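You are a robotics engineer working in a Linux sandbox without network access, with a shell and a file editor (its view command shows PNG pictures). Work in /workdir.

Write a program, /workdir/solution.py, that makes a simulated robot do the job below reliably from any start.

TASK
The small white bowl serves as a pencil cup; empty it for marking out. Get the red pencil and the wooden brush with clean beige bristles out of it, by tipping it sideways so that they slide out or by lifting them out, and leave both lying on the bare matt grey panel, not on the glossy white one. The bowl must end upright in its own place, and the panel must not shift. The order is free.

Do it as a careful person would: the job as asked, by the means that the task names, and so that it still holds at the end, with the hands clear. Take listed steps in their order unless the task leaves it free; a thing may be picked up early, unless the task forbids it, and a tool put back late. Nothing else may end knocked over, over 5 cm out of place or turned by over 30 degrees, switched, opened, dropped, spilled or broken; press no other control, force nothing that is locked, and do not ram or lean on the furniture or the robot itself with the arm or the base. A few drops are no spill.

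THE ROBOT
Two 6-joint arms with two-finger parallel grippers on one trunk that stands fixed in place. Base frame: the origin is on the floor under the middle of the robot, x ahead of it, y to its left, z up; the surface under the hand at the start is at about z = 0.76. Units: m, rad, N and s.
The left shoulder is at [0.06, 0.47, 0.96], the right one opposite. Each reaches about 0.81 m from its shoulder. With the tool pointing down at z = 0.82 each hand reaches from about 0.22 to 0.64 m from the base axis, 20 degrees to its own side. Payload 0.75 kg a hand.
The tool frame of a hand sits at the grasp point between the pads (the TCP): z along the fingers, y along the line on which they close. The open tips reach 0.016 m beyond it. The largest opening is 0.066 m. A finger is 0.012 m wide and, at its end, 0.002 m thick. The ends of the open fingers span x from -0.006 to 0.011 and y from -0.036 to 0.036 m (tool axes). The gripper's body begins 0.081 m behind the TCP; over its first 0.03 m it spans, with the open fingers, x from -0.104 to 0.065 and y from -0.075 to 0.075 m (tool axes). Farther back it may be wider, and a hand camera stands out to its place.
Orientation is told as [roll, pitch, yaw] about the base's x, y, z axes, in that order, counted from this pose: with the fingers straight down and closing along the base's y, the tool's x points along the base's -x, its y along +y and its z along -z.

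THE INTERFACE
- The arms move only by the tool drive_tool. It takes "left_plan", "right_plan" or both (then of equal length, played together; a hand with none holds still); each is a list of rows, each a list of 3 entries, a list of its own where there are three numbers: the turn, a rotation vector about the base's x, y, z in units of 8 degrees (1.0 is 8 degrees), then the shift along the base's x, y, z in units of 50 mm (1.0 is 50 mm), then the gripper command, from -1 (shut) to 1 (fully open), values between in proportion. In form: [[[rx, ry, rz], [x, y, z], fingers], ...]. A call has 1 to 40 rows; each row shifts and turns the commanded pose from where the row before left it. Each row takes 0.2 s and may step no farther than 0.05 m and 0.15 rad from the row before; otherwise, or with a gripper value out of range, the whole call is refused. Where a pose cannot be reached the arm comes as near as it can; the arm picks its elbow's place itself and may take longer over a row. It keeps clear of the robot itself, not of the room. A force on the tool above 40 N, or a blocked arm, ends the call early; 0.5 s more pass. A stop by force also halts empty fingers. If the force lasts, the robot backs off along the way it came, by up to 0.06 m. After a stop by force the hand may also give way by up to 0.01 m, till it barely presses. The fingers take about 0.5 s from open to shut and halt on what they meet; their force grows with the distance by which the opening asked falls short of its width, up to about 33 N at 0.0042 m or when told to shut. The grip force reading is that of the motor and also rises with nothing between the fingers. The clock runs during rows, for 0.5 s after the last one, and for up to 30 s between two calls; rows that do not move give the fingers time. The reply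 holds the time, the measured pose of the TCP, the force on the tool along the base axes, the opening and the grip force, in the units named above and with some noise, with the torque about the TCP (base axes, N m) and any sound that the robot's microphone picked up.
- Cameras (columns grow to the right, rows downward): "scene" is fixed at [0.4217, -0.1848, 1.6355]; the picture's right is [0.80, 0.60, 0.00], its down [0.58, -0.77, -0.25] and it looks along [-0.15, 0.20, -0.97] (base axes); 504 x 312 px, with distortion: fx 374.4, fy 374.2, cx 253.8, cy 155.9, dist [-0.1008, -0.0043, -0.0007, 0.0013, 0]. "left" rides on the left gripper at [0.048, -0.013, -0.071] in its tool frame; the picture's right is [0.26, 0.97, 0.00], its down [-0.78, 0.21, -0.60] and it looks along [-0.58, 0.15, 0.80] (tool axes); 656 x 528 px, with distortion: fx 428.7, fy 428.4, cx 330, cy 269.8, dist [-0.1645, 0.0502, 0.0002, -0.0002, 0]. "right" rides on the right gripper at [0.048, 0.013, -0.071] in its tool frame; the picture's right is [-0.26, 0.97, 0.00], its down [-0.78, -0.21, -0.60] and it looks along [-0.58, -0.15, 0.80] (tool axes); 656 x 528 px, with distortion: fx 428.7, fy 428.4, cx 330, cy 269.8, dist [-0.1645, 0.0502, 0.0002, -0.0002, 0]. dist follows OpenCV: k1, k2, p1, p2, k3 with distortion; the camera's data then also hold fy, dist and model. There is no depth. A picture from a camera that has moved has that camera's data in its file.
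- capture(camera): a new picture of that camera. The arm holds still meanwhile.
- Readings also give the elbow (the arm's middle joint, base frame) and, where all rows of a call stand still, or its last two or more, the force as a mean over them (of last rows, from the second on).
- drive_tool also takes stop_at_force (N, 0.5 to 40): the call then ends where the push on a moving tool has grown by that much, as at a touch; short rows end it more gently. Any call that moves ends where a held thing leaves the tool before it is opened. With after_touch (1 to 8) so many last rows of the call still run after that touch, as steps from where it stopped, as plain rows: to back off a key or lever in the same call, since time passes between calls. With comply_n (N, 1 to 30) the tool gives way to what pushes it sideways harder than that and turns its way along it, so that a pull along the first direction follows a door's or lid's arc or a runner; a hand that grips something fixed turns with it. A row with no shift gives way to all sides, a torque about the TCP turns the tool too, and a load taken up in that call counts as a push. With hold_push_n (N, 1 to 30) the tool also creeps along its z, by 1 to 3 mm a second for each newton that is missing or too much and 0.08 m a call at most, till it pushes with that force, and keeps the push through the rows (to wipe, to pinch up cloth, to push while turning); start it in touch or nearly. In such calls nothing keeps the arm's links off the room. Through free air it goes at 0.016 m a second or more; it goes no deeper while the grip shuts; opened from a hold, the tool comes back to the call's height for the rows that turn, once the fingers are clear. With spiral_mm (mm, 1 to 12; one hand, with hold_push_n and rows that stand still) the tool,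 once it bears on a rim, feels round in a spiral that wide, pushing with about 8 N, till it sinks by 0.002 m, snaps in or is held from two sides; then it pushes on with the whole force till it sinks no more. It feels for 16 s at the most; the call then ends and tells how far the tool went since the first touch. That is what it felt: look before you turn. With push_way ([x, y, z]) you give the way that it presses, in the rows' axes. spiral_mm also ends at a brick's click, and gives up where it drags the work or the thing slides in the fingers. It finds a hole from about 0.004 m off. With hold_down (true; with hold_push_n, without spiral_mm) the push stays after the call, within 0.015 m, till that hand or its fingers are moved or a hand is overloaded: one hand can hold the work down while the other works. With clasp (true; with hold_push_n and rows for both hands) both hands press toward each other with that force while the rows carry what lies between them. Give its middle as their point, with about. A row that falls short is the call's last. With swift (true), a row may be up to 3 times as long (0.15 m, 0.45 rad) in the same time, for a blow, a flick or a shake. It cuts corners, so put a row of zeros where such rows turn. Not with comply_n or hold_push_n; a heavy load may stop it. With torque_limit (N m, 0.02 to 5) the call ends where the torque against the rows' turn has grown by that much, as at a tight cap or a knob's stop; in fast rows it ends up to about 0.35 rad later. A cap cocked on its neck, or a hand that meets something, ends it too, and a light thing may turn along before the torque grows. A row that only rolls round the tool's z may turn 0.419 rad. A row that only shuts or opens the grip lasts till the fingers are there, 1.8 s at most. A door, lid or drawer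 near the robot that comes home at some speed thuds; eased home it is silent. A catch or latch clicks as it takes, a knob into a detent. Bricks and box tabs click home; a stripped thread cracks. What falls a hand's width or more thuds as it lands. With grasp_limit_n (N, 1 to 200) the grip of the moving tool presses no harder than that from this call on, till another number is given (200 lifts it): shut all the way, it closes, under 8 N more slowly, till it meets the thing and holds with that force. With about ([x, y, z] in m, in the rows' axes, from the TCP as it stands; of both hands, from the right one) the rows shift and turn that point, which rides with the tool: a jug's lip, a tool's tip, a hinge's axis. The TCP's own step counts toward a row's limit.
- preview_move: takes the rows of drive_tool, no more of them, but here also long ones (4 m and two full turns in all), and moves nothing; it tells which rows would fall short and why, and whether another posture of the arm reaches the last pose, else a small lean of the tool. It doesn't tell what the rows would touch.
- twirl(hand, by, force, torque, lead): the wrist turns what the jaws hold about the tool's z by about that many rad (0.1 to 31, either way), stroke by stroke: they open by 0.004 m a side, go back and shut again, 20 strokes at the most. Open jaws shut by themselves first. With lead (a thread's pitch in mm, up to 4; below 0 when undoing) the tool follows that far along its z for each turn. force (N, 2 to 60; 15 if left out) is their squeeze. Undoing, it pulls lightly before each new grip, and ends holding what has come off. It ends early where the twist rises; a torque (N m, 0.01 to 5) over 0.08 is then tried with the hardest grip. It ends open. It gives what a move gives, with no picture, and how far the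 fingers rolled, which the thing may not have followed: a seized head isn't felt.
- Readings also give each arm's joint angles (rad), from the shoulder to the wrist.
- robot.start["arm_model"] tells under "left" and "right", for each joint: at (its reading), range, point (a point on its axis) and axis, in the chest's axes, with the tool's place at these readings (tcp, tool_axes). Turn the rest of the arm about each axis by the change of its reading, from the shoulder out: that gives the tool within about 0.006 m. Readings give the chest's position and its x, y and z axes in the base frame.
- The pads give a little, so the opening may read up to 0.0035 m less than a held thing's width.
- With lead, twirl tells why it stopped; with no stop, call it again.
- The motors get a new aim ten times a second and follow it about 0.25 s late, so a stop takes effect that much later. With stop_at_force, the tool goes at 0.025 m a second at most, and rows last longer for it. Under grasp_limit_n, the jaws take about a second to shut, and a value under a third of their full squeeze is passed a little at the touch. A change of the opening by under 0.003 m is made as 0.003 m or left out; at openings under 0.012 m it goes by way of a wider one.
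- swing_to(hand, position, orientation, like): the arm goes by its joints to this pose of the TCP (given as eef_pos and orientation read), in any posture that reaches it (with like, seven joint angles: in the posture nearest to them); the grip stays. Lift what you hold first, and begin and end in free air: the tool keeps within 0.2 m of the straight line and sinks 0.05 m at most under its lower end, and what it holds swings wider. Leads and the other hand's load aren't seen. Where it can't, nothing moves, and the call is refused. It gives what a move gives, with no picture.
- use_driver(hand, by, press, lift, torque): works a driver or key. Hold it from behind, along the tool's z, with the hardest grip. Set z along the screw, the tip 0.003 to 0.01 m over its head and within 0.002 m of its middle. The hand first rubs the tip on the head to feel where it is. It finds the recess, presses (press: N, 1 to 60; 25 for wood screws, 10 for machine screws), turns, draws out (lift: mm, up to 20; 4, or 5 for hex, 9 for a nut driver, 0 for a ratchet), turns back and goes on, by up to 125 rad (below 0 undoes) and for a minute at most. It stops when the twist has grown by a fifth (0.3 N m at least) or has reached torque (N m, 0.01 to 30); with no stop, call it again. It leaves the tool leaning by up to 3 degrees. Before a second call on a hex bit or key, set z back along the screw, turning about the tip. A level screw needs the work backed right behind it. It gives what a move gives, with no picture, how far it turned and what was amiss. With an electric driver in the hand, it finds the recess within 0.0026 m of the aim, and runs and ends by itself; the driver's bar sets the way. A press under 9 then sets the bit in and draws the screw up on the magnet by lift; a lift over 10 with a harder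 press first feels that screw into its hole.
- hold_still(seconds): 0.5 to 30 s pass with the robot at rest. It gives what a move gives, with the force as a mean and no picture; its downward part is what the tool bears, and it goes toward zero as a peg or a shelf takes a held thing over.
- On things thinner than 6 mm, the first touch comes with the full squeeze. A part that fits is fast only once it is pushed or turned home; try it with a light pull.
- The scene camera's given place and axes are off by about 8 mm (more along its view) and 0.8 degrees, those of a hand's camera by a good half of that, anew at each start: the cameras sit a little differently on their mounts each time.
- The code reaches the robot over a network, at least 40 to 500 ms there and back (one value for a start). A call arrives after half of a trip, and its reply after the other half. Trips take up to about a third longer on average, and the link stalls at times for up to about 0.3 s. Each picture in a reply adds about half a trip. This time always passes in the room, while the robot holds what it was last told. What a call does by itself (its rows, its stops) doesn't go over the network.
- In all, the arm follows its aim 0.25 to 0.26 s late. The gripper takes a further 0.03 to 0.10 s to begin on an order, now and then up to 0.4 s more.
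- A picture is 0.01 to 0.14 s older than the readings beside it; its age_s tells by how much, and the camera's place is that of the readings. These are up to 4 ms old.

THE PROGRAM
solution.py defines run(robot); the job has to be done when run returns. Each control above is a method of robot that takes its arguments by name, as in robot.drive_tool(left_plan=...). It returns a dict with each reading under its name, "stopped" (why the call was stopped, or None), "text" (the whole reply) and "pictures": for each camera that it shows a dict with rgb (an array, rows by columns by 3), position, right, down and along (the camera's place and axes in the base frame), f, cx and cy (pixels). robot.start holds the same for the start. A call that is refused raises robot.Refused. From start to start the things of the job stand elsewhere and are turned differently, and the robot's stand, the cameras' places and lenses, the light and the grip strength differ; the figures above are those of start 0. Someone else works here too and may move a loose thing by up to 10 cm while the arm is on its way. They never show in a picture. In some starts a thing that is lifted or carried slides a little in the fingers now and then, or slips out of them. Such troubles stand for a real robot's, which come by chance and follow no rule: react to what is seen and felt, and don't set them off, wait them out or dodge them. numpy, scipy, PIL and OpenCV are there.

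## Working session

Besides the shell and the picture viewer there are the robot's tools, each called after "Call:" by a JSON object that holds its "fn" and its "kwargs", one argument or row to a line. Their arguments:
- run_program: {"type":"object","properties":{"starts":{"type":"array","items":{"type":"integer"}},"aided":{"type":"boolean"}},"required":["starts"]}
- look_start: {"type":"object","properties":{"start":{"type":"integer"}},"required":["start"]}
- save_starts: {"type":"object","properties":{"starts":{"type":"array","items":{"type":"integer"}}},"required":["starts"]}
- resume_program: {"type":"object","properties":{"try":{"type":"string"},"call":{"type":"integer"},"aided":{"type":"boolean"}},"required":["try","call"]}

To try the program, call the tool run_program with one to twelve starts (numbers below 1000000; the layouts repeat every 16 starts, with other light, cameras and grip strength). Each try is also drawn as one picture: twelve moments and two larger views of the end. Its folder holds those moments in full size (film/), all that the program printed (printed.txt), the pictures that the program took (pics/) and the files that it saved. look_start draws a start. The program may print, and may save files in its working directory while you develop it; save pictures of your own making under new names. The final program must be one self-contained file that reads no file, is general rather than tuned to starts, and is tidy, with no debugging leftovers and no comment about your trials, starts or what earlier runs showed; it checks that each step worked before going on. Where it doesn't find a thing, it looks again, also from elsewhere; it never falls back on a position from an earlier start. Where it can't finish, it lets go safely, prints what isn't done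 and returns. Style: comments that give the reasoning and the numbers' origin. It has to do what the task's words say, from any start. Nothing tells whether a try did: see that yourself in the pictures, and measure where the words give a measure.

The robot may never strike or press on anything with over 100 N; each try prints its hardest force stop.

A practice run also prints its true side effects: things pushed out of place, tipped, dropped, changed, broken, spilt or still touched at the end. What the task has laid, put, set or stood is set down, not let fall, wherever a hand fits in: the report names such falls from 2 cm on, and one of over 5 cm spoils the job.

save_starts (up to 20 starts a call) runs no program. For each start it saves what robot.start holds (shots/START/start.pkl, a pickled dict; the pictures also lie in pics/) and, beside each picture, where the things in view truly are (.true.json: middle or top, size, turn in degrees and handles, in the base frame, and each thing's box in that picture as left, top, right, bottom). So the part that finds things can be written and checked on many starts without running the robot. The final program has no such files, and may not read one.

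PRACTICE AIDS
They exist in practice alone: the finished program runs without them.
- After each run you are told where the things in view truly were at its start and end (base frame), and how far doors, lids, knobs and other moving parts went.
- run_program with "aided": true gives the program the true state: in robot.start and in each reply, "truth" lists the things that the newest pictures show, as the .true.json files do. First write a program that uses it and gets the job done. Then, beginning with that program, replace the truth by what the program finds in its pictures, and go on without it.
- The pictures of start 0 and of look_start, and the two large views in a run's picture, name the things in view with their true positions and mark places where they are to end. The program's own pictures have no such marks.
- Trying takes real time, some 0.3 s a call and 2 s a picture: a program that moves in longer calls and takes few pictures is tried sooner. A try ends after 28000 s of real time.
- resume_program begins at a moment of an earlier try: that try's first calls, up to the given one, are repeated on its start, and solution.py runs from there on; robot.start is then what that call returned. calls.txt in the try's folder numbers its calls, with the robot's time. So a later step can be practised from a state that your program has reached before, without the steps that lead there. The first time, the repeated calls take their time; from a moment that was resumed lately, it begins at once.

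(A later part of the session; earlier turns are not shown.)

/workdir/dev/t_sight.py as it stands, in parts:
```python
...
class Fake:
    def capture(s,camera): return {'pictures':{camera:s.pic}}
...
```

View /workdir/view/s69a.png

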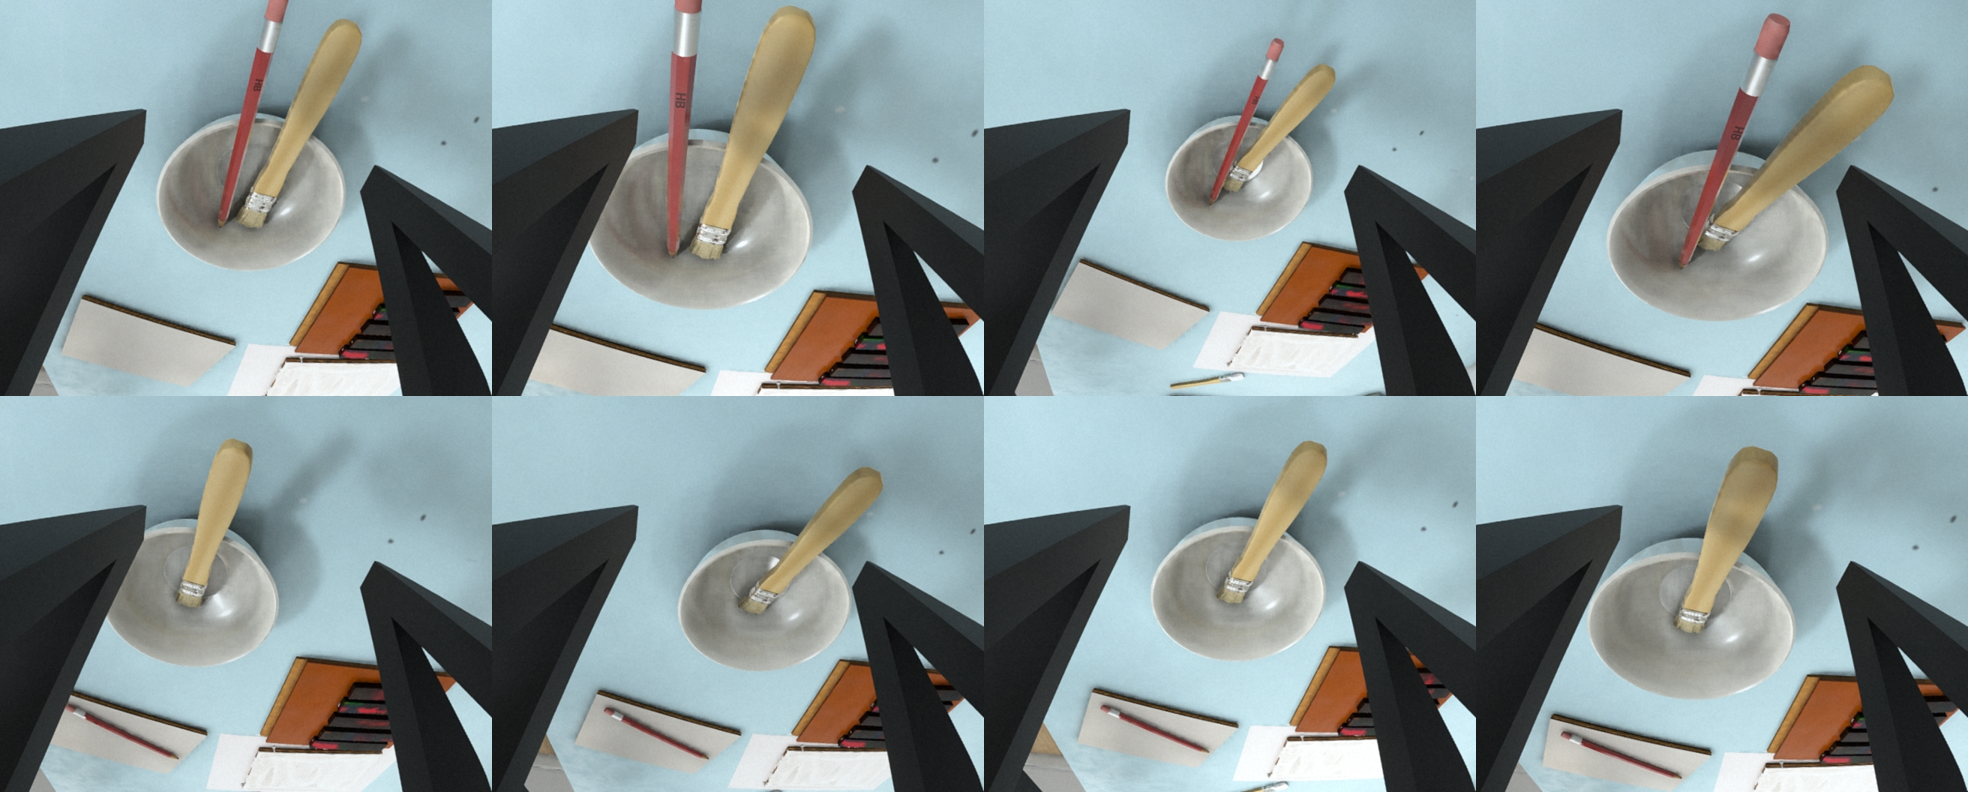

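View /workdir/view/s69b.png

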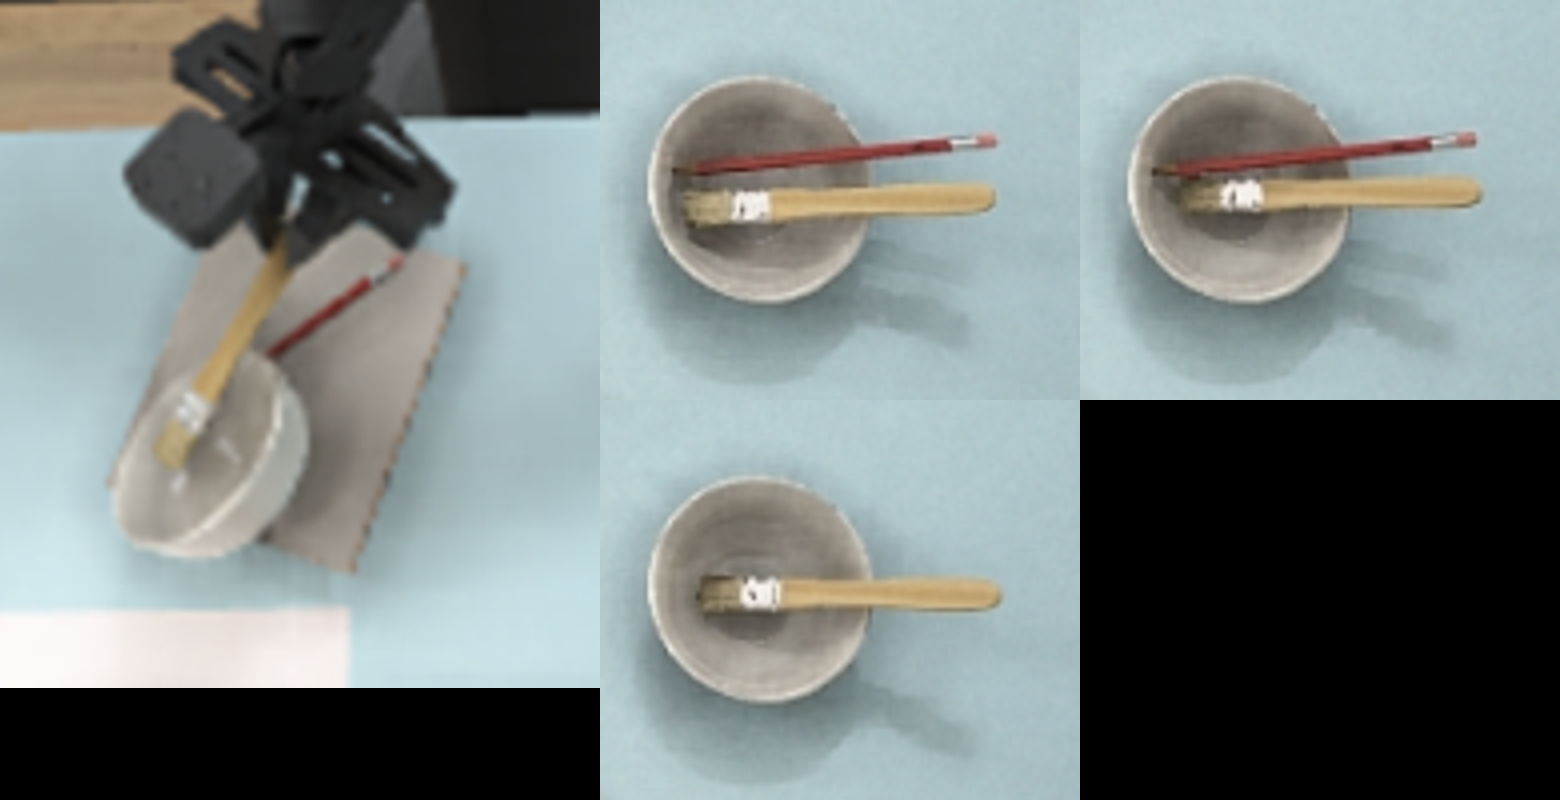

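```bash
cd /workdir; ls src; cat dev/build.sh dev/fbuild.sh dev/final.sh; echo ----; cat dev/spy.py; echo ----; cat dev/fault.py; echo ----; cat dev/ev.py; cat dev/nt.sh; grep -n "note(" src/*
```

```text
a_head.py
b_see.py
c_arm.py
d_plan.py
e_job.py
#!/bin/bash
cd /workdir
cat src/a_head.py src/b_see.py src/c_arm.py src/d_plan.py src/e_job.py dev/spy.py > solution.py
python -m py_compile solution.py
#!/bin/bash
cd /workdir; dev/build.sh; sed "s/@MODES@/$1/; s/@SEED@/${2:-0}/" dev/fault.py >> solution.py; python -m py_compile solution.py
#!/bin/bash
cd /workdir
cat src/a_head.py src/b_see.py src/c_arm.py src/d_plan.py src/e_job.py | grep -v -E '^\s*note\(' > solution.py
python -m py_compile solution.py
----


# ======================= development only
import pickle, traceback, time as _time
def _fmt(a):
    if isinstance(a, Stick):
        return f"[{a.kind.name[:3]} {np.round(a.middle*1e3,1)} yaw {np.degrees(np.arctan2(a.axis[1],a.axis[0])):.1f} rise {np.degrees(np.arcsin(a.axis[2])):.1f}]"
    if isinstance(a, Panel):
        return f"[panel {np.round(a.middle[:2]*1e3,1)} yaw {np.degrees(wrap(a.yaw,np.pi)):.1f}]"
    if isinstance(a, Plan):
        h=a.hold
        return f"[{h.arm.side} c={a.cost:.1f} final={a.final} s={-h.stick.middle@h.stick.axis*1e3:.0f} way={np.sign(h.stick.axis[0]):.0f} lean={np.degrees(np.arcsin(h.stick.axis[2])):.0f} -> {_fmt(a.spot)}]"
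    if isinstance(a, Sighting):
        return f"<{a.length*1e3:.0f} w{a.width*1e3:.1f} {int(a.whole[0])}{int(a.whole[1])}>"
    if isinstance(a, (list,tuple)):
        return ' '.join(_fmt(b) for b in a)
    if isinstance(a, np.ndarray):
        if a.shape==(6,): return f"{np.round(a[:3]*1e3,1)} {np.round(np.degrees(a[3:]),2)}"
        return str(np.round(a*1e3,1)) if np.abs(a).max()<1 else str(np.round(a,1))
    if isinstance(a, (float,np.floating)):
        return f"{a:.4f}" if abs(a)<0.1 else f"{a:.1f}"
    return str(a)
_notes=open('notes.txt','w')
def note(*a):
    _notes.write(f"{_spy.n:3d} "+_fmt(a)+"\n"); _notes.flush()
class Spy:
    def __init__(s, robot):
        s.r=robot; s.start=robot.start; s.Refused=robot.Refused; s.log=[]; s.n=0; s.last={}
    def __getattr__(s, name):
        f=getattr(s.r,name)
        def call(**k):
            s.n+=1
            try: r=f(**k)
            except Exception as e:
                s.log.append((name,k,('refused',str(e)))); raise
            s.log.append((name,k,r))
            if r.get('stopped'): note('STOPPED',r['stopped'],r['text'][:300].replace('\n',' | '))
            if 'sound' in r.get('text','') or 'heard' in r.get('text',''): note('SOUND',[l for l in r['text'].split('\n') if 'sound' in l or 'heard' in l])
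            if name=='capture':
                for t in r.get('truth',[]):
                    if t['name'] in('pencil','paint brush','small bowl','bare panel') and 'centre' in t and 'size' in t:
                        v=(tuple(t['centre']),t['yaw'],t.get('tilt'))
                        if s.last.get(t['name'])!=v: s.last[t['name']]=v; note('   TRUE',t['name'],*v[0:1].__class__(np.array(x) for x in v[0:1]),v[1],v[2],str(t.get('foot_top_z')))
            return r
        return call
_run=run
def run(robot):
    global _spy
    _spy=Spy(robot); t0=_time.process_time()
    try: _run(_spy)
    except Exception: traceback.print_exc(); note(traceback.format_exc())
    note('cpu',_time.process_time()-t0)
    pickle.dump((robot.start,_spy.log),open('log.pkl','wb'))
----

# ======================= development only: own faults, to exercise the recovery
MODES = "@MODES@"
_state = dict(n=0, job=None, bench=None)
_init, _carry, _close = Job.__init__, carry, close_in
def _job_init(self, robot):
    _init(self, robot); _state['job'] = self
    _state['rng'] = np.random.default_rng(int(abs(robot.start['left_eef_pos'][0]) * 1e4) + @SEED@)
    _state['mode'] = _state['rng'].choice(list(MODES)); note('MODE', _state['mode'])
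Job.__init__ = _job_init
def close_in(hold, bench, seen):
    _state['bench'] = bench
    return _close(hold, bench, seen)
def carry(hold, spot):
    _state['n'] += 1; job, rng, mode, arm, bench = _state['job'], _state['rng'], _state['mode'], hold.arm, _state['bench']
    stick = hold.placed(arm.tcp, arm.axes); others = bench.others(stick.kind)
    if mode == 'A' and _state['n'] == 1:
        _carry(hold, spot)
        d = (others[0].middle - stick.middle) * [1, 0, 0]; gap = rng.uniform(0.011, 0.014)
        job.taken = hold, job.taken[1].shifted(d - gap * unit(d))
        raise Setback('fault A')
    if mode == 'B' and _state['n'] == 1:
        share = rng.uniform(0.0, 0.8)
        axis = unit(stick.axis * [1, 1, 0] * (1 - share) + share * spot.axis + 1e-3)
        _carry(hold, Stick(stick.kind, stick.middle + share * (spot.middle - stick.middle), axis))
        arm.grip(0.025); arm.grip(0.0); raise Setback(f'fault B {share:.2f}')
    if mode == 'C' and job.laid and 'done' not in _state:
        _state['done'] = 1
        _carry(hold, Stick(stick.kind, spot.middle + rng.uniform(0.6, 1.1) * (others[0].middle - spot.middle), turn(UP * rng.uniform(-0.35, 0.35)) @ spot.axis))
        arm.grip(0.025); arm.grip(0.0); raise Setback('fault C')
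    return _carry(hold, spot)
_carry2, _find = carry, find_stick
def carry(hold, spot):
    if _state['mode'] == 'D' and 'd' not in _state:
        _state['d'] = 1
        _carry(hold, spot); _state['job'].taken = None
        raise Setback('fault D')
    return _carry2(hold, spot)
def find_stick(picture, kind, bowl, panel):
    if _state['mode'] in 'DE' and picture.tcp is None and kind is PENCIL and _state['mode'] == 'E':
        return None
    return _find(picture, kind, bowl, panel)
----
import sys,pickle,glob,re; sys.path.insert(0,'dev')
exec(open('src/a_head.py').read())
np.set_printoptions(precision=0,suppress=True,linewidth=200)
for pat in sys.argv[1:]:
  for r in sorted(glob.glob(f'runs/{pat}*'),key=lambda r:int(r.split('start')[1])):
    start,log=pickle.load(open(r+'/log.pkl','rb')); first={}; last={}
    for rep in [start]+[l[2] for l in log if isinstance(l[2],dict)]:
        for t in rep.get('truth',[]):
            n='top' if t['name']=='bare panel' and 'top' in t else t['name']
            if n!='top' and 'centre' not in t: continue
            if n in('pencil','paint brush','small bowl','top'): first.setdefault(n,t); last[n]=t
    N=open(r+'/notes.txt').read()
    o=f'{r[5:]} n={len(log)}'
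    if 'top' in last:
        P=Panel(np.array(last['top']['top']),np.radians(last['top']['yaw'])); S={}
        for k,n in((PENCIL,'pencil'),(BRUSH,'paint brush')):
            t=last[n]; S[k]=Stick(k,np.array(t['centre']),heading(np.radians(t['yaw']))); o+=f" {k.name[:3]} m{P.margin(S[k].line()).min()*1e3:.0f} z{t['centre'][2]*1e3:.0f}"
        gap=np.linalg.norm(S[PENCIL].line(60)[:,None]-S[BRUSH].line(60),axis=-1).min()
        o+=f" gap{gap*1e3:.0f} dpanel {np.linalg.norm(np.subtract(last['top']['top'],first['top']['top']))*1e3:.0f}/{last['top']['yaw']-first['top']['yaw']:.0f} dbowl {np.linalg.norm(np.subtract(last['small bowl']['centre'],first['small bowl']['centre']))*1e3:.0f}"
    f=lambda s:'/'.join(f'{float(v):.0f}' for v in s.split())
    o+=' | grasp '+' '.join(f(m) for m in re.findall(r'at grasp \[([^\]]*)\]',N))+' | w '+' '.join(f'{float(m)*1e3:.1f}' for m in re.findall(r'grip ([-\d.]+)',N))
    o+=' | rel '+' '.join(f(m) for m in re.findall(r'at release \[([^\]]*)\]',N))
    o+=' | misfit '+str(max([float(m) for m in re.findall(r'close fit \[.*?rise [-\d.]+\] ([\d.]+)',N)]+[0]))
    print(o)
    for m in re.findall(r'(\d+ SETBACK.*|.*SOUND.*|.*Error.*)',N): print('      ',m[:140])
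#!/bin/bash
# condensed notes
for r in "$@"; do echo "== $r"; grep -v -E "^ *[0-9]+ (bowls|fit|panel) " /workdir/runs/$r/notes.txt | cut -c1-170; done
src/e_job.py:37:    note("panel", panel, arm.error)
src/e_job.py:58:    note("bowls", bowls)
src/e_job.py:79:        note("close fit", stick, misfit, [sighting], offset)
src/e_job.py:90:        note("eased", arm.tcp - aim)
src/e_job.py:99:    note("at grasp", np.r_[(arm.tcp - tcp) @ axes, turn_vector(axes.T @ arm.axes)])
src/e_job.py:103:    note("grip", arm.grip_width)
src/e_job.py:134:    note("at release", arm.tcp - tcp, hold.placed(arm.tcp, arm.axes))
src/e_job.py:194:        note("survey", panel, bowl, *sticks.values())
src/e_job.py:218:        note("plan", plan)
src/e_job.py:227:            note("plan", plan)
src/e_job.py:273:                note("SETBACK", repr(trouble))
```

```bash
cd /workdir; cat > solution.py <<'EOF'
import numpy as np
def show(tag, r):
    print(tag, {k: r[k] for k in r if k.startswith('left_') and 'joint' not in k and 'elbow' not in k})
    for t in r.get('truth', []):
        if t['name'] in ('paint brush', 'small bowl'):
            print('   ', {k: v for k, v in t.items() if k not in ('box',)})
def run(robot):
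    show('start', robot.start)
    show('scene', robot.capture(camera='scene'))
    show('left', robot.capture(camera='left'))
    show('right', robot.capture(camera='right'))
    show('still', robot.hold_still(seconds=1.0))
EOF
```

```text
(no output)
```

Call:
{"fn": "resume_program", "kwargs": {
  "try": "022_start69",
  "call": 76,
  "aided": true
}}

```text
start 69: the program ran to its end; ended at 160 s after 4 calls; force stops 0; side effects: paint brush is still touched; picture: runs/023_start69/film.png
truly, at the start (base frame, m): pencil middle [0.485, 0.199, 0.81], turned -90.0 degrees; bare panel top [0.419, -0.128, 0.768], turned -111.0 degrees; paint brush middle [0.51, 0.199, 0.809], turned -93.0 degrees; small bowl middle [0.5, 0.16, 0.786], turned -90.0 degrees; bare panel middle [0.419, -0.128, 0.764], turned -109.0 degrees; unpainted slat middle [0.63, 0.4, 0.764], turned -89.0 degrees; unpainted slat middle [0.636, 0.448, 0.764], turned -90.0 degrees; glue brush middle [0.59, -0.363, 0.764], turned 38.0 degrees
truly, at the end (base frame, m): pencil middle [0.43, -0.104, 0.772], turned -38.0 degrees; bare panel top [0.419, -0.128, 0.768], turned -112.0 degrees; paint brush middle [0.51, 0.228, 0.841], turned -96.0 degrees; small bowl middle [0.5, 0.16, 0.786], turned -90.0 degrees; unpainted slat middle [0.63, 0.4, 0.764], turned -89.0 degrees; unpainted slat middle [0.636, 0.448, 0.764], turned -90.0 degrees; unpainted slat middle [0.63, 0.496, 0.764], turned -87.0 degrees; veined round pebble middle [0.541, -0.49, 0.767], turned 66.0 degrees; round pebble middle [0.55, -0.506, 0.769], turned -29.0 degrees; small long pebble middle [0.55, -0.478, 0.766], turned -166.0 degrees; red-blotched slat middle [0.732, 0.041, 0.772], turned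 -88.0 degrees; speckled round pebble middle [0.55, -0.523, 0.767], turned -142.0 degrees; chipped pebble middle [0.556, -0.49, 0.768], turned 111.0 degrees; small veined round pebble middle [0.549, -0.537, 0.767], turned -80.0 degrees; unpainted slat middle [0.636, 0.544, 0.764], turned -90.0 degrees; speckled round pebble middle [0.55, -0.555, 0.767], turned 147.0 degrees
start {'left_eef_pos': [0.5121, 0.256, 0.9026], 'left_orientation': [0.047, 0.012, -1.745], 'left_force': [1.5, -1.8, -8.6], 'left_mean force': [0.17, -0.95, -8.48], 'left_ft_torque': [-0.09, -0.39, -0.01], 'left_grip_width': 0.0147, 'left_grip_force': 33.2}
    {'name': 'paint brush', 'centre': [0.509, 0.228, 0.839], 'size': [0.165, 0.019, 0.009], 'yaw': -96.0, 'tilt': 55, 'foot_top_z': [0.769, 0.91]}
    {'name': 'small bowl', 'centre': [0.5, 0.16, 0.786], 'size': [0.12, 0.117, 0.051], 'yaw': -90.0, 'tilt': 0, 'foot_top_z': [0.76, 0.811]}
scene {}
    {'name': 'paint brush', 'centre': [0.509, 0.228, 0.839], 'size': [0.165, 0.019, 0.009], 'yaw': -96.0, 'tilt': 55, 'foot_top_z': [0.769, 0.91]}
    {'name': 'small bowl', 'centre': [0.5, 0.16, 0.786], 'size': [0.12, 0.117, 0.051], 'yaw': -90.0, 'tilt': 0, 'foot_top_z': [0.76, 0.811]}
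left {}
    {'name': 'paint brush', 'centre': [0.509, 0.228, 0.84], 'size': [0.165, 0.019, 0.009], 'yaw': -96.0, 'tilt': 55, 'foot_top_z': [0.77, 0.91]}
    {'name': 'small bowl', 'centre': [0.5, 0.16, 0.786], 'size': [0.12, 0.117, 0.051], 'yaw': -90.0, 'tilt': 0, 'foot_top_z': [0.76, 0.811]}
right {}
    {'name': 'paint brush', 'centre': [0.51, 0.228, 0.84], 'size': [0.165, 0.019, 0.009], 'yaw': -96.0, 'tilt': 55, 'foot_top_z': [0.77, 0.911]}
    {'name': 'small bowl', 'centre': [0.5, 0.16, 0.786], 'size': [0.12, 0.117, 0.051], 'yaw': -90.0, 'tilt': 0, 'foot_top_z': [0.76, 0.811]}
still {'left_eef_pos': [0.513, 0.2565, 0.9049], 'left_orientation': [0.051, 0.01, -1.743], 'left_force': [2.6, -1.1, -6.2], 'left_mean force': [2.77, -1.58, -7.09], 'left_ft_torque': [-0.05, -0.28, -0.05], 'left_grip_width': 0.0145, 'left_grip_force': 33.0}
    {'name': 'paint brush', 'centre': [0.51, 0.228, 0.841], 'size': [0.165, 0.019, 0.009], 'yaw': -96.0, 'tilt': 55, 'foot_top_z': [0.771, 0.912]}
    {'name': 'small bowl', 'centre': [0.5, 0.16, 0.786], 'size': [0.12, 0.117, 0.051], 'yaw': -90.0, 'tilt': 0, 'foot_top_z': [0.76, 0.811]}
```

Call:
{"fn": "resume_program", "kwargs": {
  "try": "022_start69",
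  "call": 77,
  "aided": true
}}

```text
start 69: the program ran to its end; ended at 168 s after 4 calls; force stops 0; side effects: paint brush is still touched; picture: runs/024_start69/film.png
truly, at the start (base frame, m): pencil middle [0.485, 0.199, 0.81], turned -90.0 degrees; bare panel top [0.419, -0.128, 0.768], turned -111.0 degrees; paint brush middle [0.51, 0.199, 0.809], turned -93.0 degrees; small bowl middle [0.5, 0.16, 0.786], turned -90.0 degrees; bare panel middle [0.419, -0.128, 0.764], turned -109.0 degrees; unpainted slat middle [0.63, 0.4, 0.764], turned -89.0 degrees; unpainted slat middle [0.636, 0.448, 0.764], turned -90.0 degrees; glue brush middle [0.59, -0.363, 0.764], turned 38.0 degrees
truly, at the end (base frame, m): pencil middle [0.43, -0.104, 0.772], turned -38.0 degrees; bare panel top [0.419, -0.128, 0.768], turned -112.0 degrees; paint brush middle [0.413, -0.153, 0.843], turned -39.0 degrees; bare panel middle [0.419, -0.128, 0.764], turned -110.0 degrees; small bowl middle [0.5, 0.16, 0.786], turned -90.0 degrees; veined round pebble middle [0.541, -0.49, 0.767], turned 66.0 degrees; round pebble middle [0.55, -0.506, 0.769], turned -29.0 degrees; small long pebble middle [0.55, -0.478, 0.766], turned -166.0 degrees; speckled round pebble middle [0.55, -0.523, 0.767], turned -142.0 degrees; chipped pebble middle [0.556, -0.49, 0.768], turned 111.0 degrees; small veined round pebble middle [0.549, -0.537, 0.767], turned -80.0 degrees; glue brush middle [0.59, -0.363, 0.764], turned 38.0 degrees; speckled round pebble middle [0.55, -0.555, 0.767], turned 147.0 degrees; small veined angular pebble middle [0.565, -0.48, 0.767], turned 22.0 degrees; round pebble middle [0.545, -0.574, 0.77], turned 125.0 degrees; speckled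 long pebble middle [0.562, -0.529, 0.766], turned 34.0 degrees
start {'left_eef_pos': [0.3699, -0.1232, 0.8664], 'left_orientation': [0.054, -0.534, -0.73], 'left_force': [-11.4, 28.3, -0.9], 'left_ft_torque': [-0.27, -0.01, -0.08], 'left_grip_width': 0.0145, 'left_grip_force': 33.1}
    {'name': 'paint brush', 'centre': [0.413, -0.152, 0.842], 'size': [0.165, 0.019, 0.009], 'yaw': -39.0, 'tilt': 18, 'foot_top_z': [0.812, 0.872]}
    {'name': 'small bowl', 'centre': [0.5, 0.16, 0.786], 'size': [0.12, 0.117, 0.051], 'yaw': -90.0, 'tilt': 0, 'foot_top_z': [0.76, 0.811]}
scene {}
    {'name': 'paint brush', 'centre': [0.413, -0.152, 0.842], 'size': [0.165, 0.019, 0.009], 'yaw': -39.0, 'tilt': 18, 'foot_top_z': [0.812, 0.872]}
    {'name': 'small bowl', 'centre': [0.5, 0.16, 0.786], 'size': [0.12, 0.117, 0.051], 'yaw': -90.0, 'tilt': 0, 'foot_top_z': [0.76, 0.811]}
left {}
    {'name': 'paint brush', 'centre': [0.413, -0.152, 0.842], 'size': [0.165, 0.019, 0.009], 'yaw': -39.0, 'tilt': 18, 'foot_top_z': [0.812, 0.872]}
    {'name': 'small bowl', 'centre': [0.5, 0.16, 0.786], 'size': [0.12, 0.117, 0.051], 'yaw': -90.0, 'tilt': 0, 'foot_top_z': [0.76, 0.811]}
right {}
    {'name': 'paint brush', 'centre': [0.413, -0.152, 0.842], 'size': [0.165, 0.019, 0.009], 'yaw': -39.0, 'tilt': 18, 'foot_top_z': [0.812, 0.873]}
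    {'name': 'small bowl', 'centre': [0.5, 0.16, 0.786], 'size': [0.12, 0.117, 0.051], 'yaw': -90.0, 'tilt': 0, 'foot_top_z': [0.76, 0.811]}
still {'left_eef_pos': [0.3698, -0.124, 0.867], 'left_orientation': [0.056, -0.536, -0.728], 'left_force': [-9.5, 23.1, 0.3], 'left_mean force': [-9.26, 24.3, 0.26], 'left_ft_torque': [-0.3, -0.03, -0.09], 'left_grip_width': 0.0145, 'left_grip_force': 33.0}
    {'name': 'paint brush', 'centre': [0.413, -0.153, 0.843], 'size': [0.165, 0.019, 0.009], 'yaw': -39.0, 'tilt': 18, 'foot_top_z': [0.812, 0.873]}
    {'name': 'small bowl', 'centre': [0.5, 0.16, 0.786], 'size': [0.12, 0.117, 0.051], 'yaw': -90.0, 'tilt': 0, 'foot_top_z': [0.76, 0.811]}
```

Call:
{"fn": "resume_program", "kwargs": {
  "try": "022_start69",
  "call": 75,
  "aided": true
}}

```text
start 69: the program ran to its end; ended at 158 s after 4 calls; force stops 0; side effects: paint brush is still touched; picture: runs/025_start69/film.png
truly, at the start (base frame, m): pencil middle [0.485, 0.199, 0.81], turned -90.0 degrees; bare panel top [0.419, -0.128, 0.768], turned -111.0 degrees; paint brush middle [0.51, 0.199, 0.809], turned -93.0 degrees; small bowl middle [0.5, 0.16, 0.786], turned -90.0 degrees; bare panel middle [0.419, -0.128, 0.764], turned -109.0 degrees; unpainted slat middle [0.63, 0.4, 0.764], turned -89.0 degrees; unpainted slat middle [0.636, 0.448, 0.764], turned -90.0 degrees; glue brush middle [0.59, -0.363, 0.764], turned 38.0 degrees
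truly, at the end (base frame, m): pencil middle [0.43, -0.104, 0.772], turned -38.0 degrees; bare panel top [0.419, -0.128, 0.768], turned -112.0 degrees; paint brush middle [0.505, 0.204, 0.809], turned -97.0 degrees; small bowl middle [0.5, 0.16, 0.786], turned -90.0 degrees; unpainted slat middle [0.63, 0.4, 0.764], turned -89.0 degrees; unpainted slat middle [0.636, 0.448, 0.764], turned -90.0 degrees; unpainted slat middle [0.63, 0.496, 0.764], turned -87.0 degrees; red-blotched slat middle [0.732, 0.041, 0.772], turned -88.0 degrees; veined round pebble middle [0.541, -0.49, 0.767], turned 66.0 degrees; unpainted slat middle [0.636, 0.544, 0.764], turned -90.0 degrees; pink-and-green slat middle [0.732, 0.012, 0.772], turned -90.0 degrees; round pebble middle [0.55, -0.506, 0.769], turned -29.0 degrees; small long pebble middle [0.55, -0.478, 0.766], turned -166.0 degrees; painted board middle [0.705, -0.014, 0.764], turned -91.0 degrees; speckled round pebble middle [0.55, -0.523, 0.767], turned -142.0 degrees; chipped pebble middle [0.556, -0.49, 0.768], turned 111.0 degrees
start {'left_eef_pos': [0.5113, 0.2471, 0.8378], 'left_orientation': [0.042, 0.012, -1.744], 'left_force': [5.2, -1.8, 6.3], 'left_mean force': [4.74, -1.52, 6.33], 'left_ft_torque': [-0.02, 0.4, 0.08], 'left_grip_width': 0.0143, 'left_grip_force': 33.2}
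    {'name': 'paint brush', 'centre': [0.505, 0.204, 0.809], 'size': [0.165, 0.019, 0.009], 'yaw': -97.0, 'tilt': 28, 'foot_top_z': [0.767, 0.852]}
    {'name': 'small bowl', 'centre': [0.5, 0.16, 0.786], 'size': [0.12, 0.117, 0.051], 'yaw': -90.0, 'tilt': 0, 'foot_top_z': [0.76, 0.811]}
scene {}
    {'name': 'paint brush', 'centre': [0.505, 0.204, 0.809], 'size': [0.165, 0.019, 0.009], 'yaw': -97.0, 'tilt': 28, 'foot_top_z': [0.767, 0.852]}
    {'name': 'small bowl', 'centre': [0.5, 0.16, 0.786], 'size': [0.12, 0.117, 0.051], 'yaw': -90.0, 'tilt': 0, 'foot_top_z': [0.76, 0.811]}
left {}
    {'name': 'paint brush', 'centre': [0.505, 0.204, 0.809], 'size': [0.165, 0.019, 0.009], 'yaw': -97.0, 'tilt': 28, 'foot_top_z': [0.767, 0.852]}
    {'name': 'small bowl', 'centre': [0.5, 0.16, 0.786], 'size': [0.12, 0.117, 0.051], 'yaw': -90.0, 'tilt': 0, 'foot_top_z': [0.76, 0.812]}
right {}
    {'name': 'paint brush', 'centre': [0.505, 0.204, 0.809], 'size': [0.165, 0.019, 0.009], 'yaw': -97.0, 'tilt': 28, 'foot_top_z': [0.767, 0.851]}
    {'name': 'small bowl', 'centre': [0.5, 0.16, 0.786], 'size': [0.12, 0.117, 0.051], 'yaw': -90.0, 'tilt': 0, 'foot_top_z': [0.76, 0.812]}
still {'left_eef_pos': [0.5108, 0.2474, 0.8372], 'left_orientation': [0.042, 0.014, -1.743], 'left_force': [1.3, 1.1, 6.0], 'left_mean force': [2.25, 0.35, 5.47], 'left_ft_torque': [-0.12, 0.19, 0.04], 'left_grip_width': 0.0143, 'left_grip_force': 33.0}
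    {'name': 'paint brush', 'centre': [0.505, 0.204, 0.809], 'size': [0.165, 0.019, 0.009], 'yaw': -97.0, 'tilt': 27, 'foot_top_z': [0.767, 0.851]}
    {'name': 'small bowl', 'centre': [0.5, 0.16, 0.786], 'size': [0.12, 0.117, 0.051], 'yaw': -90.0, 'tilt': 1, 'foot_top_z': [0.76, 0.812]}
```

```bash
cd /workdir; ls runs/023_start69/pics runs/024_start69/pics runs/025_start69/pics; python3 - <<'EOF'
from PIL import Image
import glob
m=Image.new('RGB',(656+756,528*3))
for i,r in enumerate(['025','023','024']):
    l=sorted(glob.glob(f'runs/{r}_start69/pics/*_left.png'))[-1]; s=sorted(glob.glob(f'runs/{r}_start69/pics/*_scene.png'))[-1]
    m.paste(Image.open(l).convert('RGB'),(0,528*i)); m.paste(Image.open(s).convert('RGB').resize((756,468)),(656,528*i))
m.save('view/s69c.png')
EOF
```

```text
runs/023_start69/pics:
100_scene.json
100_scene.png
101_left.json
101_left.png
102_right.json
102_right.png

runs/024_start69/pics:
103_scene.json
103_scene.png
104_left.json
104_left.png
105_right.json
105_right.png

runs/025_start69/pics:
099_scene.json
099_scene.png
100_left.json
100_left.png
101_right.json
101_right.png
```

View /workdir/view/s69c.png

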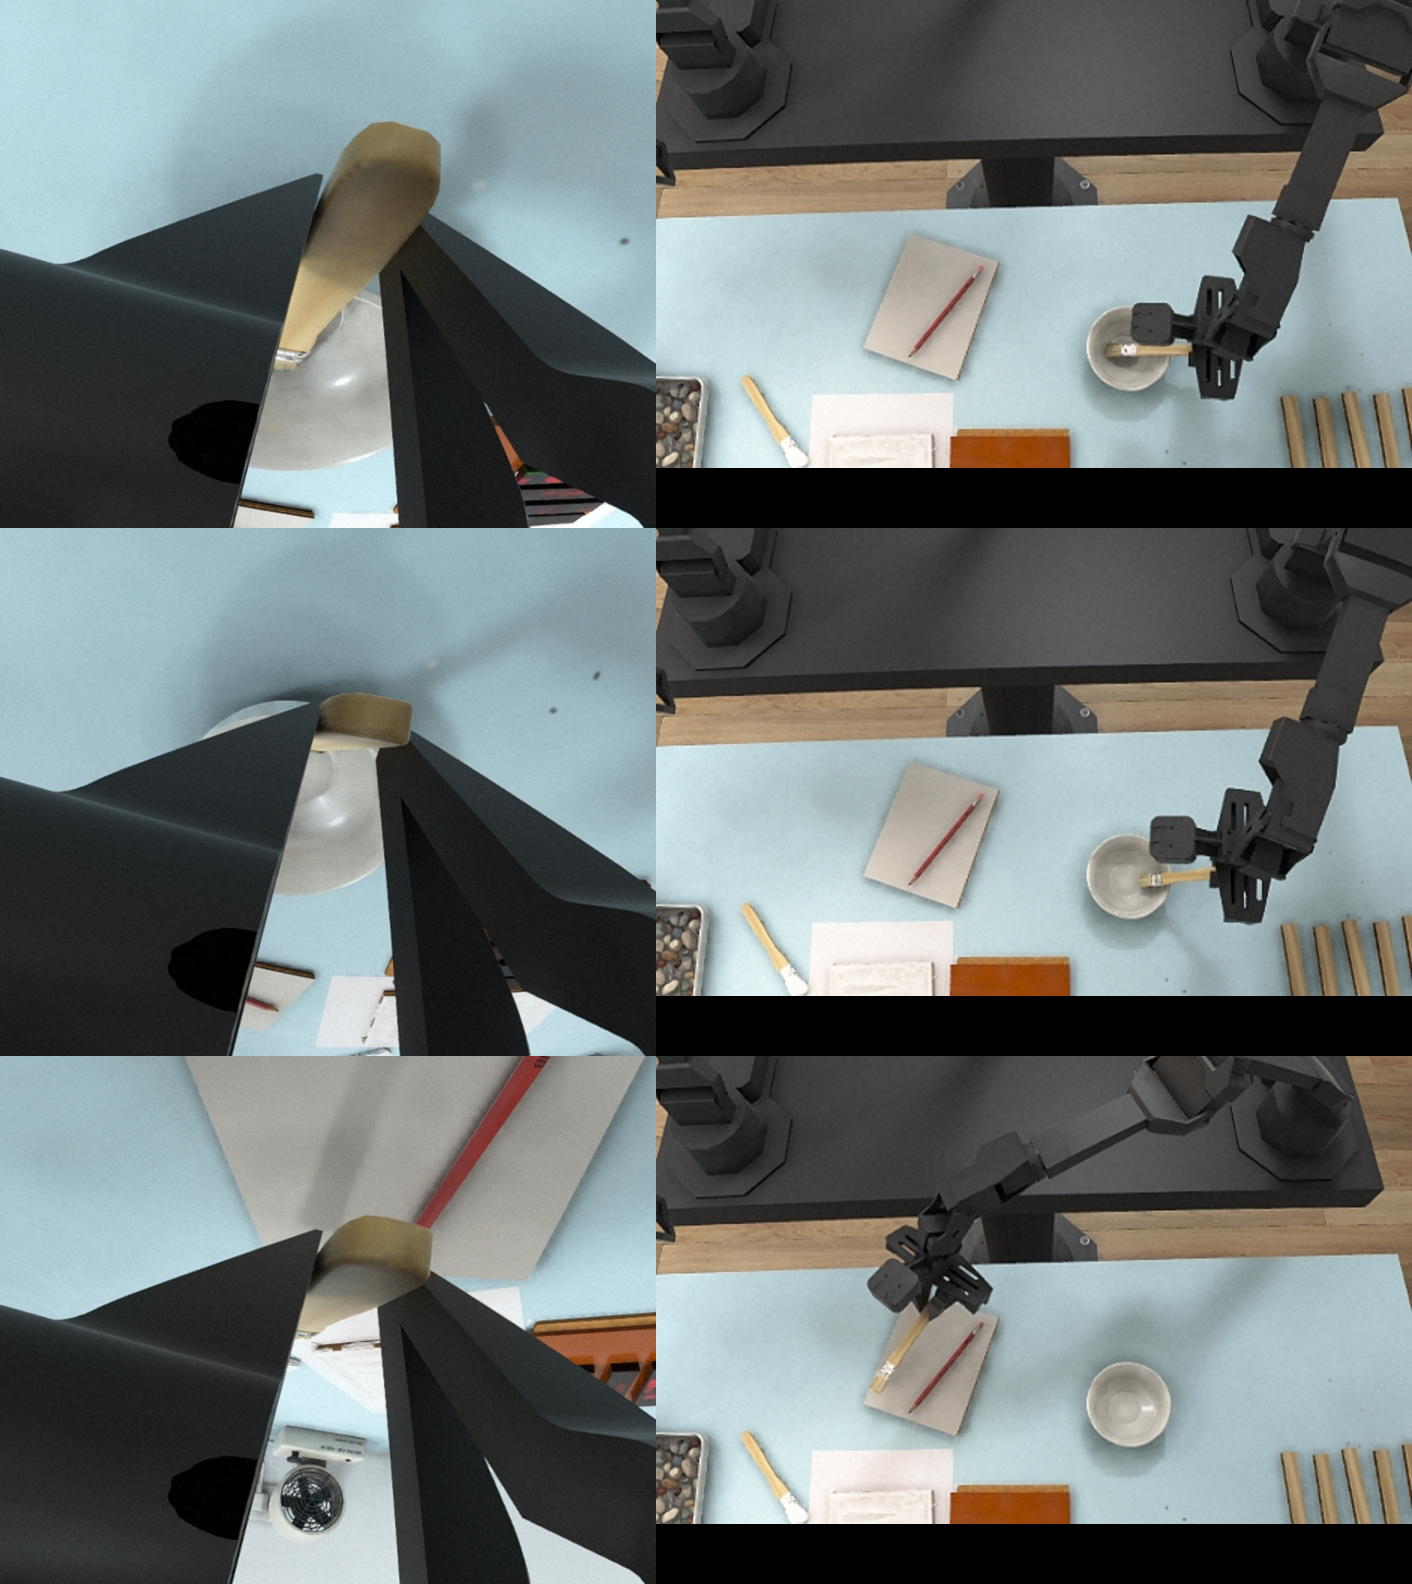

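```bash
cd /workdir; cp dev/final_v1.py solution.py; ls runs | sed 's/_start.*//' | uniq -c | tr '\n' ' '; echo; grep -H "Setback" runs/*/printed.txt | grep -v "fault\|not in sight" | cut -c1-170 | tail -50; echo; grep -h " plan \[" runs/01[0-4]*/notes.txt | awk 'NR%2==0' | grep -o "s=[-0-9]* way=[-0-9]* lean=[-0-9]* -> \[..." | sort | uniq -c | sort -k5,5 -k2,2 | head -80
```

```text
      1 002       2 003       3 004       1 007       4 008       6 009       8 010      12 011       4 012       6 013       3 014       4 015       4 016       6 017       4 018       4 019       2 020      12 021      12 022       1 023       1 024       1 025 
runs/008_start1/printed.txt:Setback: the right hand has no room at the brush
runs/008_start1/printed.txt:Setback: the right hand has no room at the brush
runs/008_start2/printed.txt:Setback: the right hand has no room at the brush
runs/008_start2/printed.txt:Setback: the brush has moved
runs/008_start2/printed.txt:Setback: the right hand cannot look at [ 0.32 -0.04  0.77]
runs/008_start3/printed.txt:Setback: the right arm stopped: stopped in row 8 (right hand): the held thing left the tool; the commanded pose is now the measured one
runs/009_start0/printed.txt:Setback: the pencil has slipped out
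runs/009_start4/printed.txt:Setback: no way was found to take what is left
runs/009_start5/printed.txt:Setback: the hand does not see the brush where it was
runs/009_start5/printed.txt:Setback: the hand does not see the brush where it was
runs/009_start5/printed.txt:Setback: the hand does not see the brush where it was
runs/009_start6/printed.txt:Setback: no way was found to take what is left
runs/010_start10/printed.txt:Setback: the right hand has no room at the brush
runs/010_start10/printed.txt:Setback: the right hand has no room at the brush
runs/010_start7/printed.txt:Setback: the left arm stopped: stopped in row 6 (left hand): the held thing left the tool; the commanded pose is now the measured one
runs/011_start15/printed.txt:Setback: the left arm stopped: stopped in row 7 (left hand): the held thing left the tool; the commanded pose is now the measured one
runs/011_start15/printed.txt:Setback: the left hand has no room at the pencil
runs/011_start15/printed.txt:Setback: the left arm stopped: stopped in row 6 (left hand): the held thing left the tool; the commanded pose is now the measured one
runs/011_start15/printed.txt:Setback: the left hand has no room at the pencil
runs/012_start6/printed.txt:Setback: the fingers missed the brush
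runs/012_start9/printed.txt:Setback: the left arm stopped: stopped in row 6 (left hand): the held thing left the tool; the commanded pose is now the measured one
runs/013_start0/printed.txt:Setback: the hand does not see the pencil where it was
runs/013_start0/printed.txt:Setback: the hand does not see the pencil where it was
runs/013_start13/printed.txt:Setback: what is left is out of sight, out of reach or has no room for the fingers
runs/013_start13/printed.txt:Setback: what is left is out of sight, out of reach or has no room for the fingers
runs/013_start13/printed.txt:Setback: what is left is out of sight, out of reach or has no room for the fingers
runs/013_start13/printed.txt:Setback: what is left is out of sight, out of reach or has no room for the fingers
runs/013_start13/printed.txt:Setback: what is left is out of sight, out of reach or has no room for the fingers
runs/013_start13/printed.txt:Setback: what is left is out of sight, out of reach or has no room for the fingers
runs/014_start0/printed.txt:Setback: the left arm stopped: stopped in row 7 (left hand): the held thing left the tool; the commanded pose is now the measured one
runs/014_start14/printed.txt:Setback: what is left is out of sight, out of reach or has no room for the fingers
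runs/014_start14/printed.txt:Setback: what is left is out of sight, out of reach or has no room for the fingers
runs/014_start14/printed.txt:Setback: what is left is out of sight, out of reach or has no room for the fingers
runs/014_start14/printed.txt:Setback: what is left is out of sight, out of reach or has no room for the fingers
runs/014_start14/printed.txt:Setback: what is left is out of sight, out of reach or has no room for the fingers
runs/014_start14/printed.txt:Setback: what is left is out of sight, out of reach or has no room for the fingers
runs/015_start13/printed.txt:Setback: the brush is no longer under the hand
runs/015_start13/printed.txt:Setback: the brush is no longer under the hand
runs/015_start13/printed.txt:Setback: the brush is no longer under the hand
runs/015_start13/printed.txt:Setback: the brush is no longer under the hand
runs/015_start13/printed.txt:Setback: the brush is no longer under the hand
runs/015_start13/printed.txt:Setback: the brush is no longer under the hand
runs/016_start4/printed.txt:Setback: the left arm stopped: stopped in row 7 (left hand): the held thing left the tool; the commanded pose is now the measured one
runs/017_start14/printed.txt:Setback: the right arm stopped: stopped in row 7 (right hand): the held thing left the tool; the commanded pose is now the measured one
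runs/017_start2/printed.txt:Setback: the brush is no longer under the hand
runs/018_start14/printed.txt:Setback: the right arm stopped: stopped in row 7 (right hand): the held thing left the tool; the commanded pose is now the measured one
runs/018_start14/printed.txt:Setback: the brush has moved
runs/020_start8/printed.txt:Setback: the brush has moved
runs/021_start56/printed.txt:Setback: the left arm stopped: stopped in row 18 (left hand): the held thing left the tool; the commanded pose is now the measured one
runs/022_start69/printed.txt:Setback: the left arm stopped: stopped in row 8 (left hand): the held thing left the tool; the commanded pose is now the measured one

      2 s=-11 way=-1 lean=5 -> [bru
      1 s=-14 way=-1 lean=20 -> [bru
      1 s=-15 way=-1 lean=0 -> [bru
      1 s=-15 way=-1 lean=0 -> [pen
      1 s=-16 way=-1 lean=10 -> [bru
      2 s=-16 way=-1 lean=5 -> [pen
     10 s=-16 way=-1 lean=5 -> [bru
      1 s=-17 way=-1 lean=15 -> [pen
      3 s=-17 way=-1 lean=15 -> [bru
      2 s=-19 way=1 lean=-5 -> [pen
      5 s=-20 way=-1 lean=0 -> [pen
      2 s=-21 way=-1 lean=10 -> [pen
      5 s=-25 way=-1 lean=0 -> [pen
      1 s=-26 way=-1 lean=10 -> [pen
      1 s=-3 way=1 lean=-15 -> [bru
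      4 s=-31 way=-1 lean=10 -> [pen
      1 s=-7 way=1 lean=-20 -> [bru
      1 s=-7 way=1 lean=-20 -> [pen
      1 s=0 way=-1 lean=0 -> [pen
      2 s=0 way=-1 lean=0 -> [bru
      1 s=1 way=-1 lean=-5 -> [pen
      1 s=16 way=1 lean=-10 -> [bru
      1 s=23 way=1 lean=-25 -> [pen
      1 s=26 way=1 lean=-10 -> [bru
      1 s=37 way=1 lean=-15 -> [bru
      1 s=38 way=1 lean=-20 -> [bru
      2 s=38 way=1 lean=-25 -> [bru
      1 s=41 way=1 lean=-10 -> [pen
      1 s=42 way=1 lean=-15 -> [pen
      1 s=43 way=1 lean=-20 -> [pen
      1 s=43 way=1 lean=-25 -> [bru
      8 s=43 way=1 lean=-20 -> [bru
      2 s=47 way=1 lean=-15 -> [bru
      2 s=47 way=1 lean=-15 -> [pen
      1 s=48 way=1 lean=-20 -> [bru
      1 s=48 way=1 lean=-25 -> [pen
      2 s=48 way=1 lean=-20 -> [pen
      2 s=49 way=1 lean=-30 -> [bru
      1 s=53 way=1 lean=-20 -> [pen
      1 s=54 way=1 lean=-30 -> [bru
      1 s=54 way=1 lean=-30 -> [pen
      2 s=54 way=1 lean=-35 -> [bru
      1 s=58 way=1 lean=-20 -> [bru
      1 s=58 way=1 lean=-25 -> [bru
      1 s=58 way=1 lean=-25 -> [pen
      2 s=59 way=1 lean=-30 -> [pen
      1 s=9 way=1 lean=-30 -> [bru
```

```bash
cd /workdir; cat src/e_job.py | sed -n 85,140p; cat runs/022_start999999/calls.txt | tr '\n' ';'
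```

```text
def ease_off(arm, aim):
    """A hand that has stopped short of its aim bears on the panel, and its fingers would drag that along
    as they open or shut. The least step upward that the shoulder follows takes the load off."""
    if arm.tcp[2] > aim[2] + 0.0012:
        arm.move((arm.tcp + 0.0025 * UP, arm.axes), fine=True)
        note("eased", arm.tcp - aim)


def take(hold, stick, panel):
    """Grips the stick, and returns the hold as it turned out."""
    arm = hold.arm
    tcp, axes = hold.pose(stick.middle, stick.axis)
    arm.grip(hold.opening)
    arm.approach(tcp, axes, axes[:, 2], (0.02, 0.006, 0.0))
    note("at grasp", np.r_[(arm.tcp - tcp) @ axes, turn_vector(axes.T @ arm.axes)])
    if lies_flat(stick) and panel.margin(tcp) > -hold.opening / 2:
        ease_off(arm, tcp)
    arm.grip(0.0)
    note("grip", arm.grip_width)
    if not arm.holding:
        raise Setback(f"the fingers missed the {stick.kind.name}")
    if arm.grip_width > stick.kind.gripped + 0.003:
        arm.grip(arm.grip_width + PLAY)
        raise Setback(f"the fingers caught more than the {stick.kind.name}")
    middle = (stick.middle - arm.tcp) @ arm.axes * [1, 0, 1]  # the fingers have centred it
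    return replace(hold, stick=Stick(stick.kind, middle, unit(stick.axis @ arm.axes * [1, 0, 1])))


def carry(hold, spot):
    """Up till the stick is out of the bowl, then level and over to above the spot."""
    arm = hold.arm
    stick = hold.placed(arm.tcp, arm.axes)
    lift = UP * max(RIM_Z + 0.015 - stick.line(2)[:, 2].min(), 0.0)
    lift += 0.025 * stick.axis[2] * stick.axis  # its lower end draws back from the bowl's wall
    arm.move((arm.within_reach(arm.tcp + lift, arm.axes), arm.axes), pace=0.012, fine=True)
    poses = [hold.pose(np.r_[place.middle[:2], CARRY_Z], unit(place.axis * [1, 1, 0])) for place in (stick, spot)]
    arm.move(*[(arm.within_reach(tcp, axes), axes) for tcp, axes in poses], pace=0.018)
    if not arm.holding:
        raise Setback(f"the {stick.kind.name} has slipped out")


def lay(hold, spot, floor):
    """Sets the stick down. The fingertips stay 4 mm over the floor, or they might drag the panel."""
    arm = hold.arm
    tcp, axes = hold.pose(spot.middle, spot.axis)
    tips = tcp + gripper_points(0.01)[0] @ axes.T
    tcp = tcp + UP * max(floor + 0.004 - tips[:, 2].min(), 0.0)
    arm.move((arm.within_reach(tcp + 0.03 * UP, axes), axes), pace=0.015)
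    arm.approach(tcp, axes, -UP, (0.015, 0.005, 0.0))
    note("at release", arm.tcp - tcp, hold.placed(arm.tcp, arm.axes))
    if not arm.holding:
        raise Setback(f"the {spot.kind.name} has slipped out")
    ease_off(arm, tcp)
    arm.grip(hold.opening)
    arm.move((arm.within_reach(arm.tcp - 0.03 * axes[:, 2], axes), axes), pace=0.01, fine=True)

1 2.5 s drive_tool;2 3.5 s swing_to;3 6.8 s drive_tool;4 7.8 s swing_to;5 8.1 s capture;6 16.1 s drive_tool;7 16.3 s capture;8 17.7 s drive_tool;9 17.9 s capture;10 21.4 s drive_tool;11 21.6 s capture;12 23.4 s drive_tool;13 23.6 s capture;14 25.4 s drive_tool;15 25.6 s capture;16 28.2 s drive_tool;17 28.4 s capture;18 30.2 s drive_tool;19 30.4 s capture;20 31.7 s drive_tool;21 33.3 s drive_tool;22 34.9 s drive_tool;23 36.2 s drive_tool;24 37.3 s drive_tool;25 39.5 s drive_tool;26 44.8 s drive_tool;27 46.3 s drive_tool;28 47.8 s drive_tool;29 49.3 s drive_tool;30 50.6 s drive_tool;31 51.5 s drive_tool;32 53.6 s drive_tool;33 55.4 s drive_tool;34 60.3 s drive_tool;35 60.5 s capture;36 67.8 s drive_tool;37 68.0 s capture;38 71.5 s drive_tool;39 71.7 s capture;40 73.4 s drive_tool;41 73.6 s capture;42 75.3 s drive_tool;43 75.5 s capture;44 77.6 s drive_tool;45 77.8 s capture;46 79.7 s drive_tool;47 79.9 s capture;48 81.2 s drive_tool;49 82.7 s drive_tool;50 84.2 s drive_tool;51 85.6 s drive_tool;52 86.7 s drive_tool;53 89.0 s drive_tool;54 93.8 s drive_tool;55 95.3 s drive_tool;56 96.8 s drive_tool;57 98.1 s drive_tool;58 99.6 s drive_tool;59 100.7 s drive_tool;60 102.7 s drive_tool;61 104.4 s drive_tool;62 108.9 s drive_tool;63 109.1 s capture;
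```

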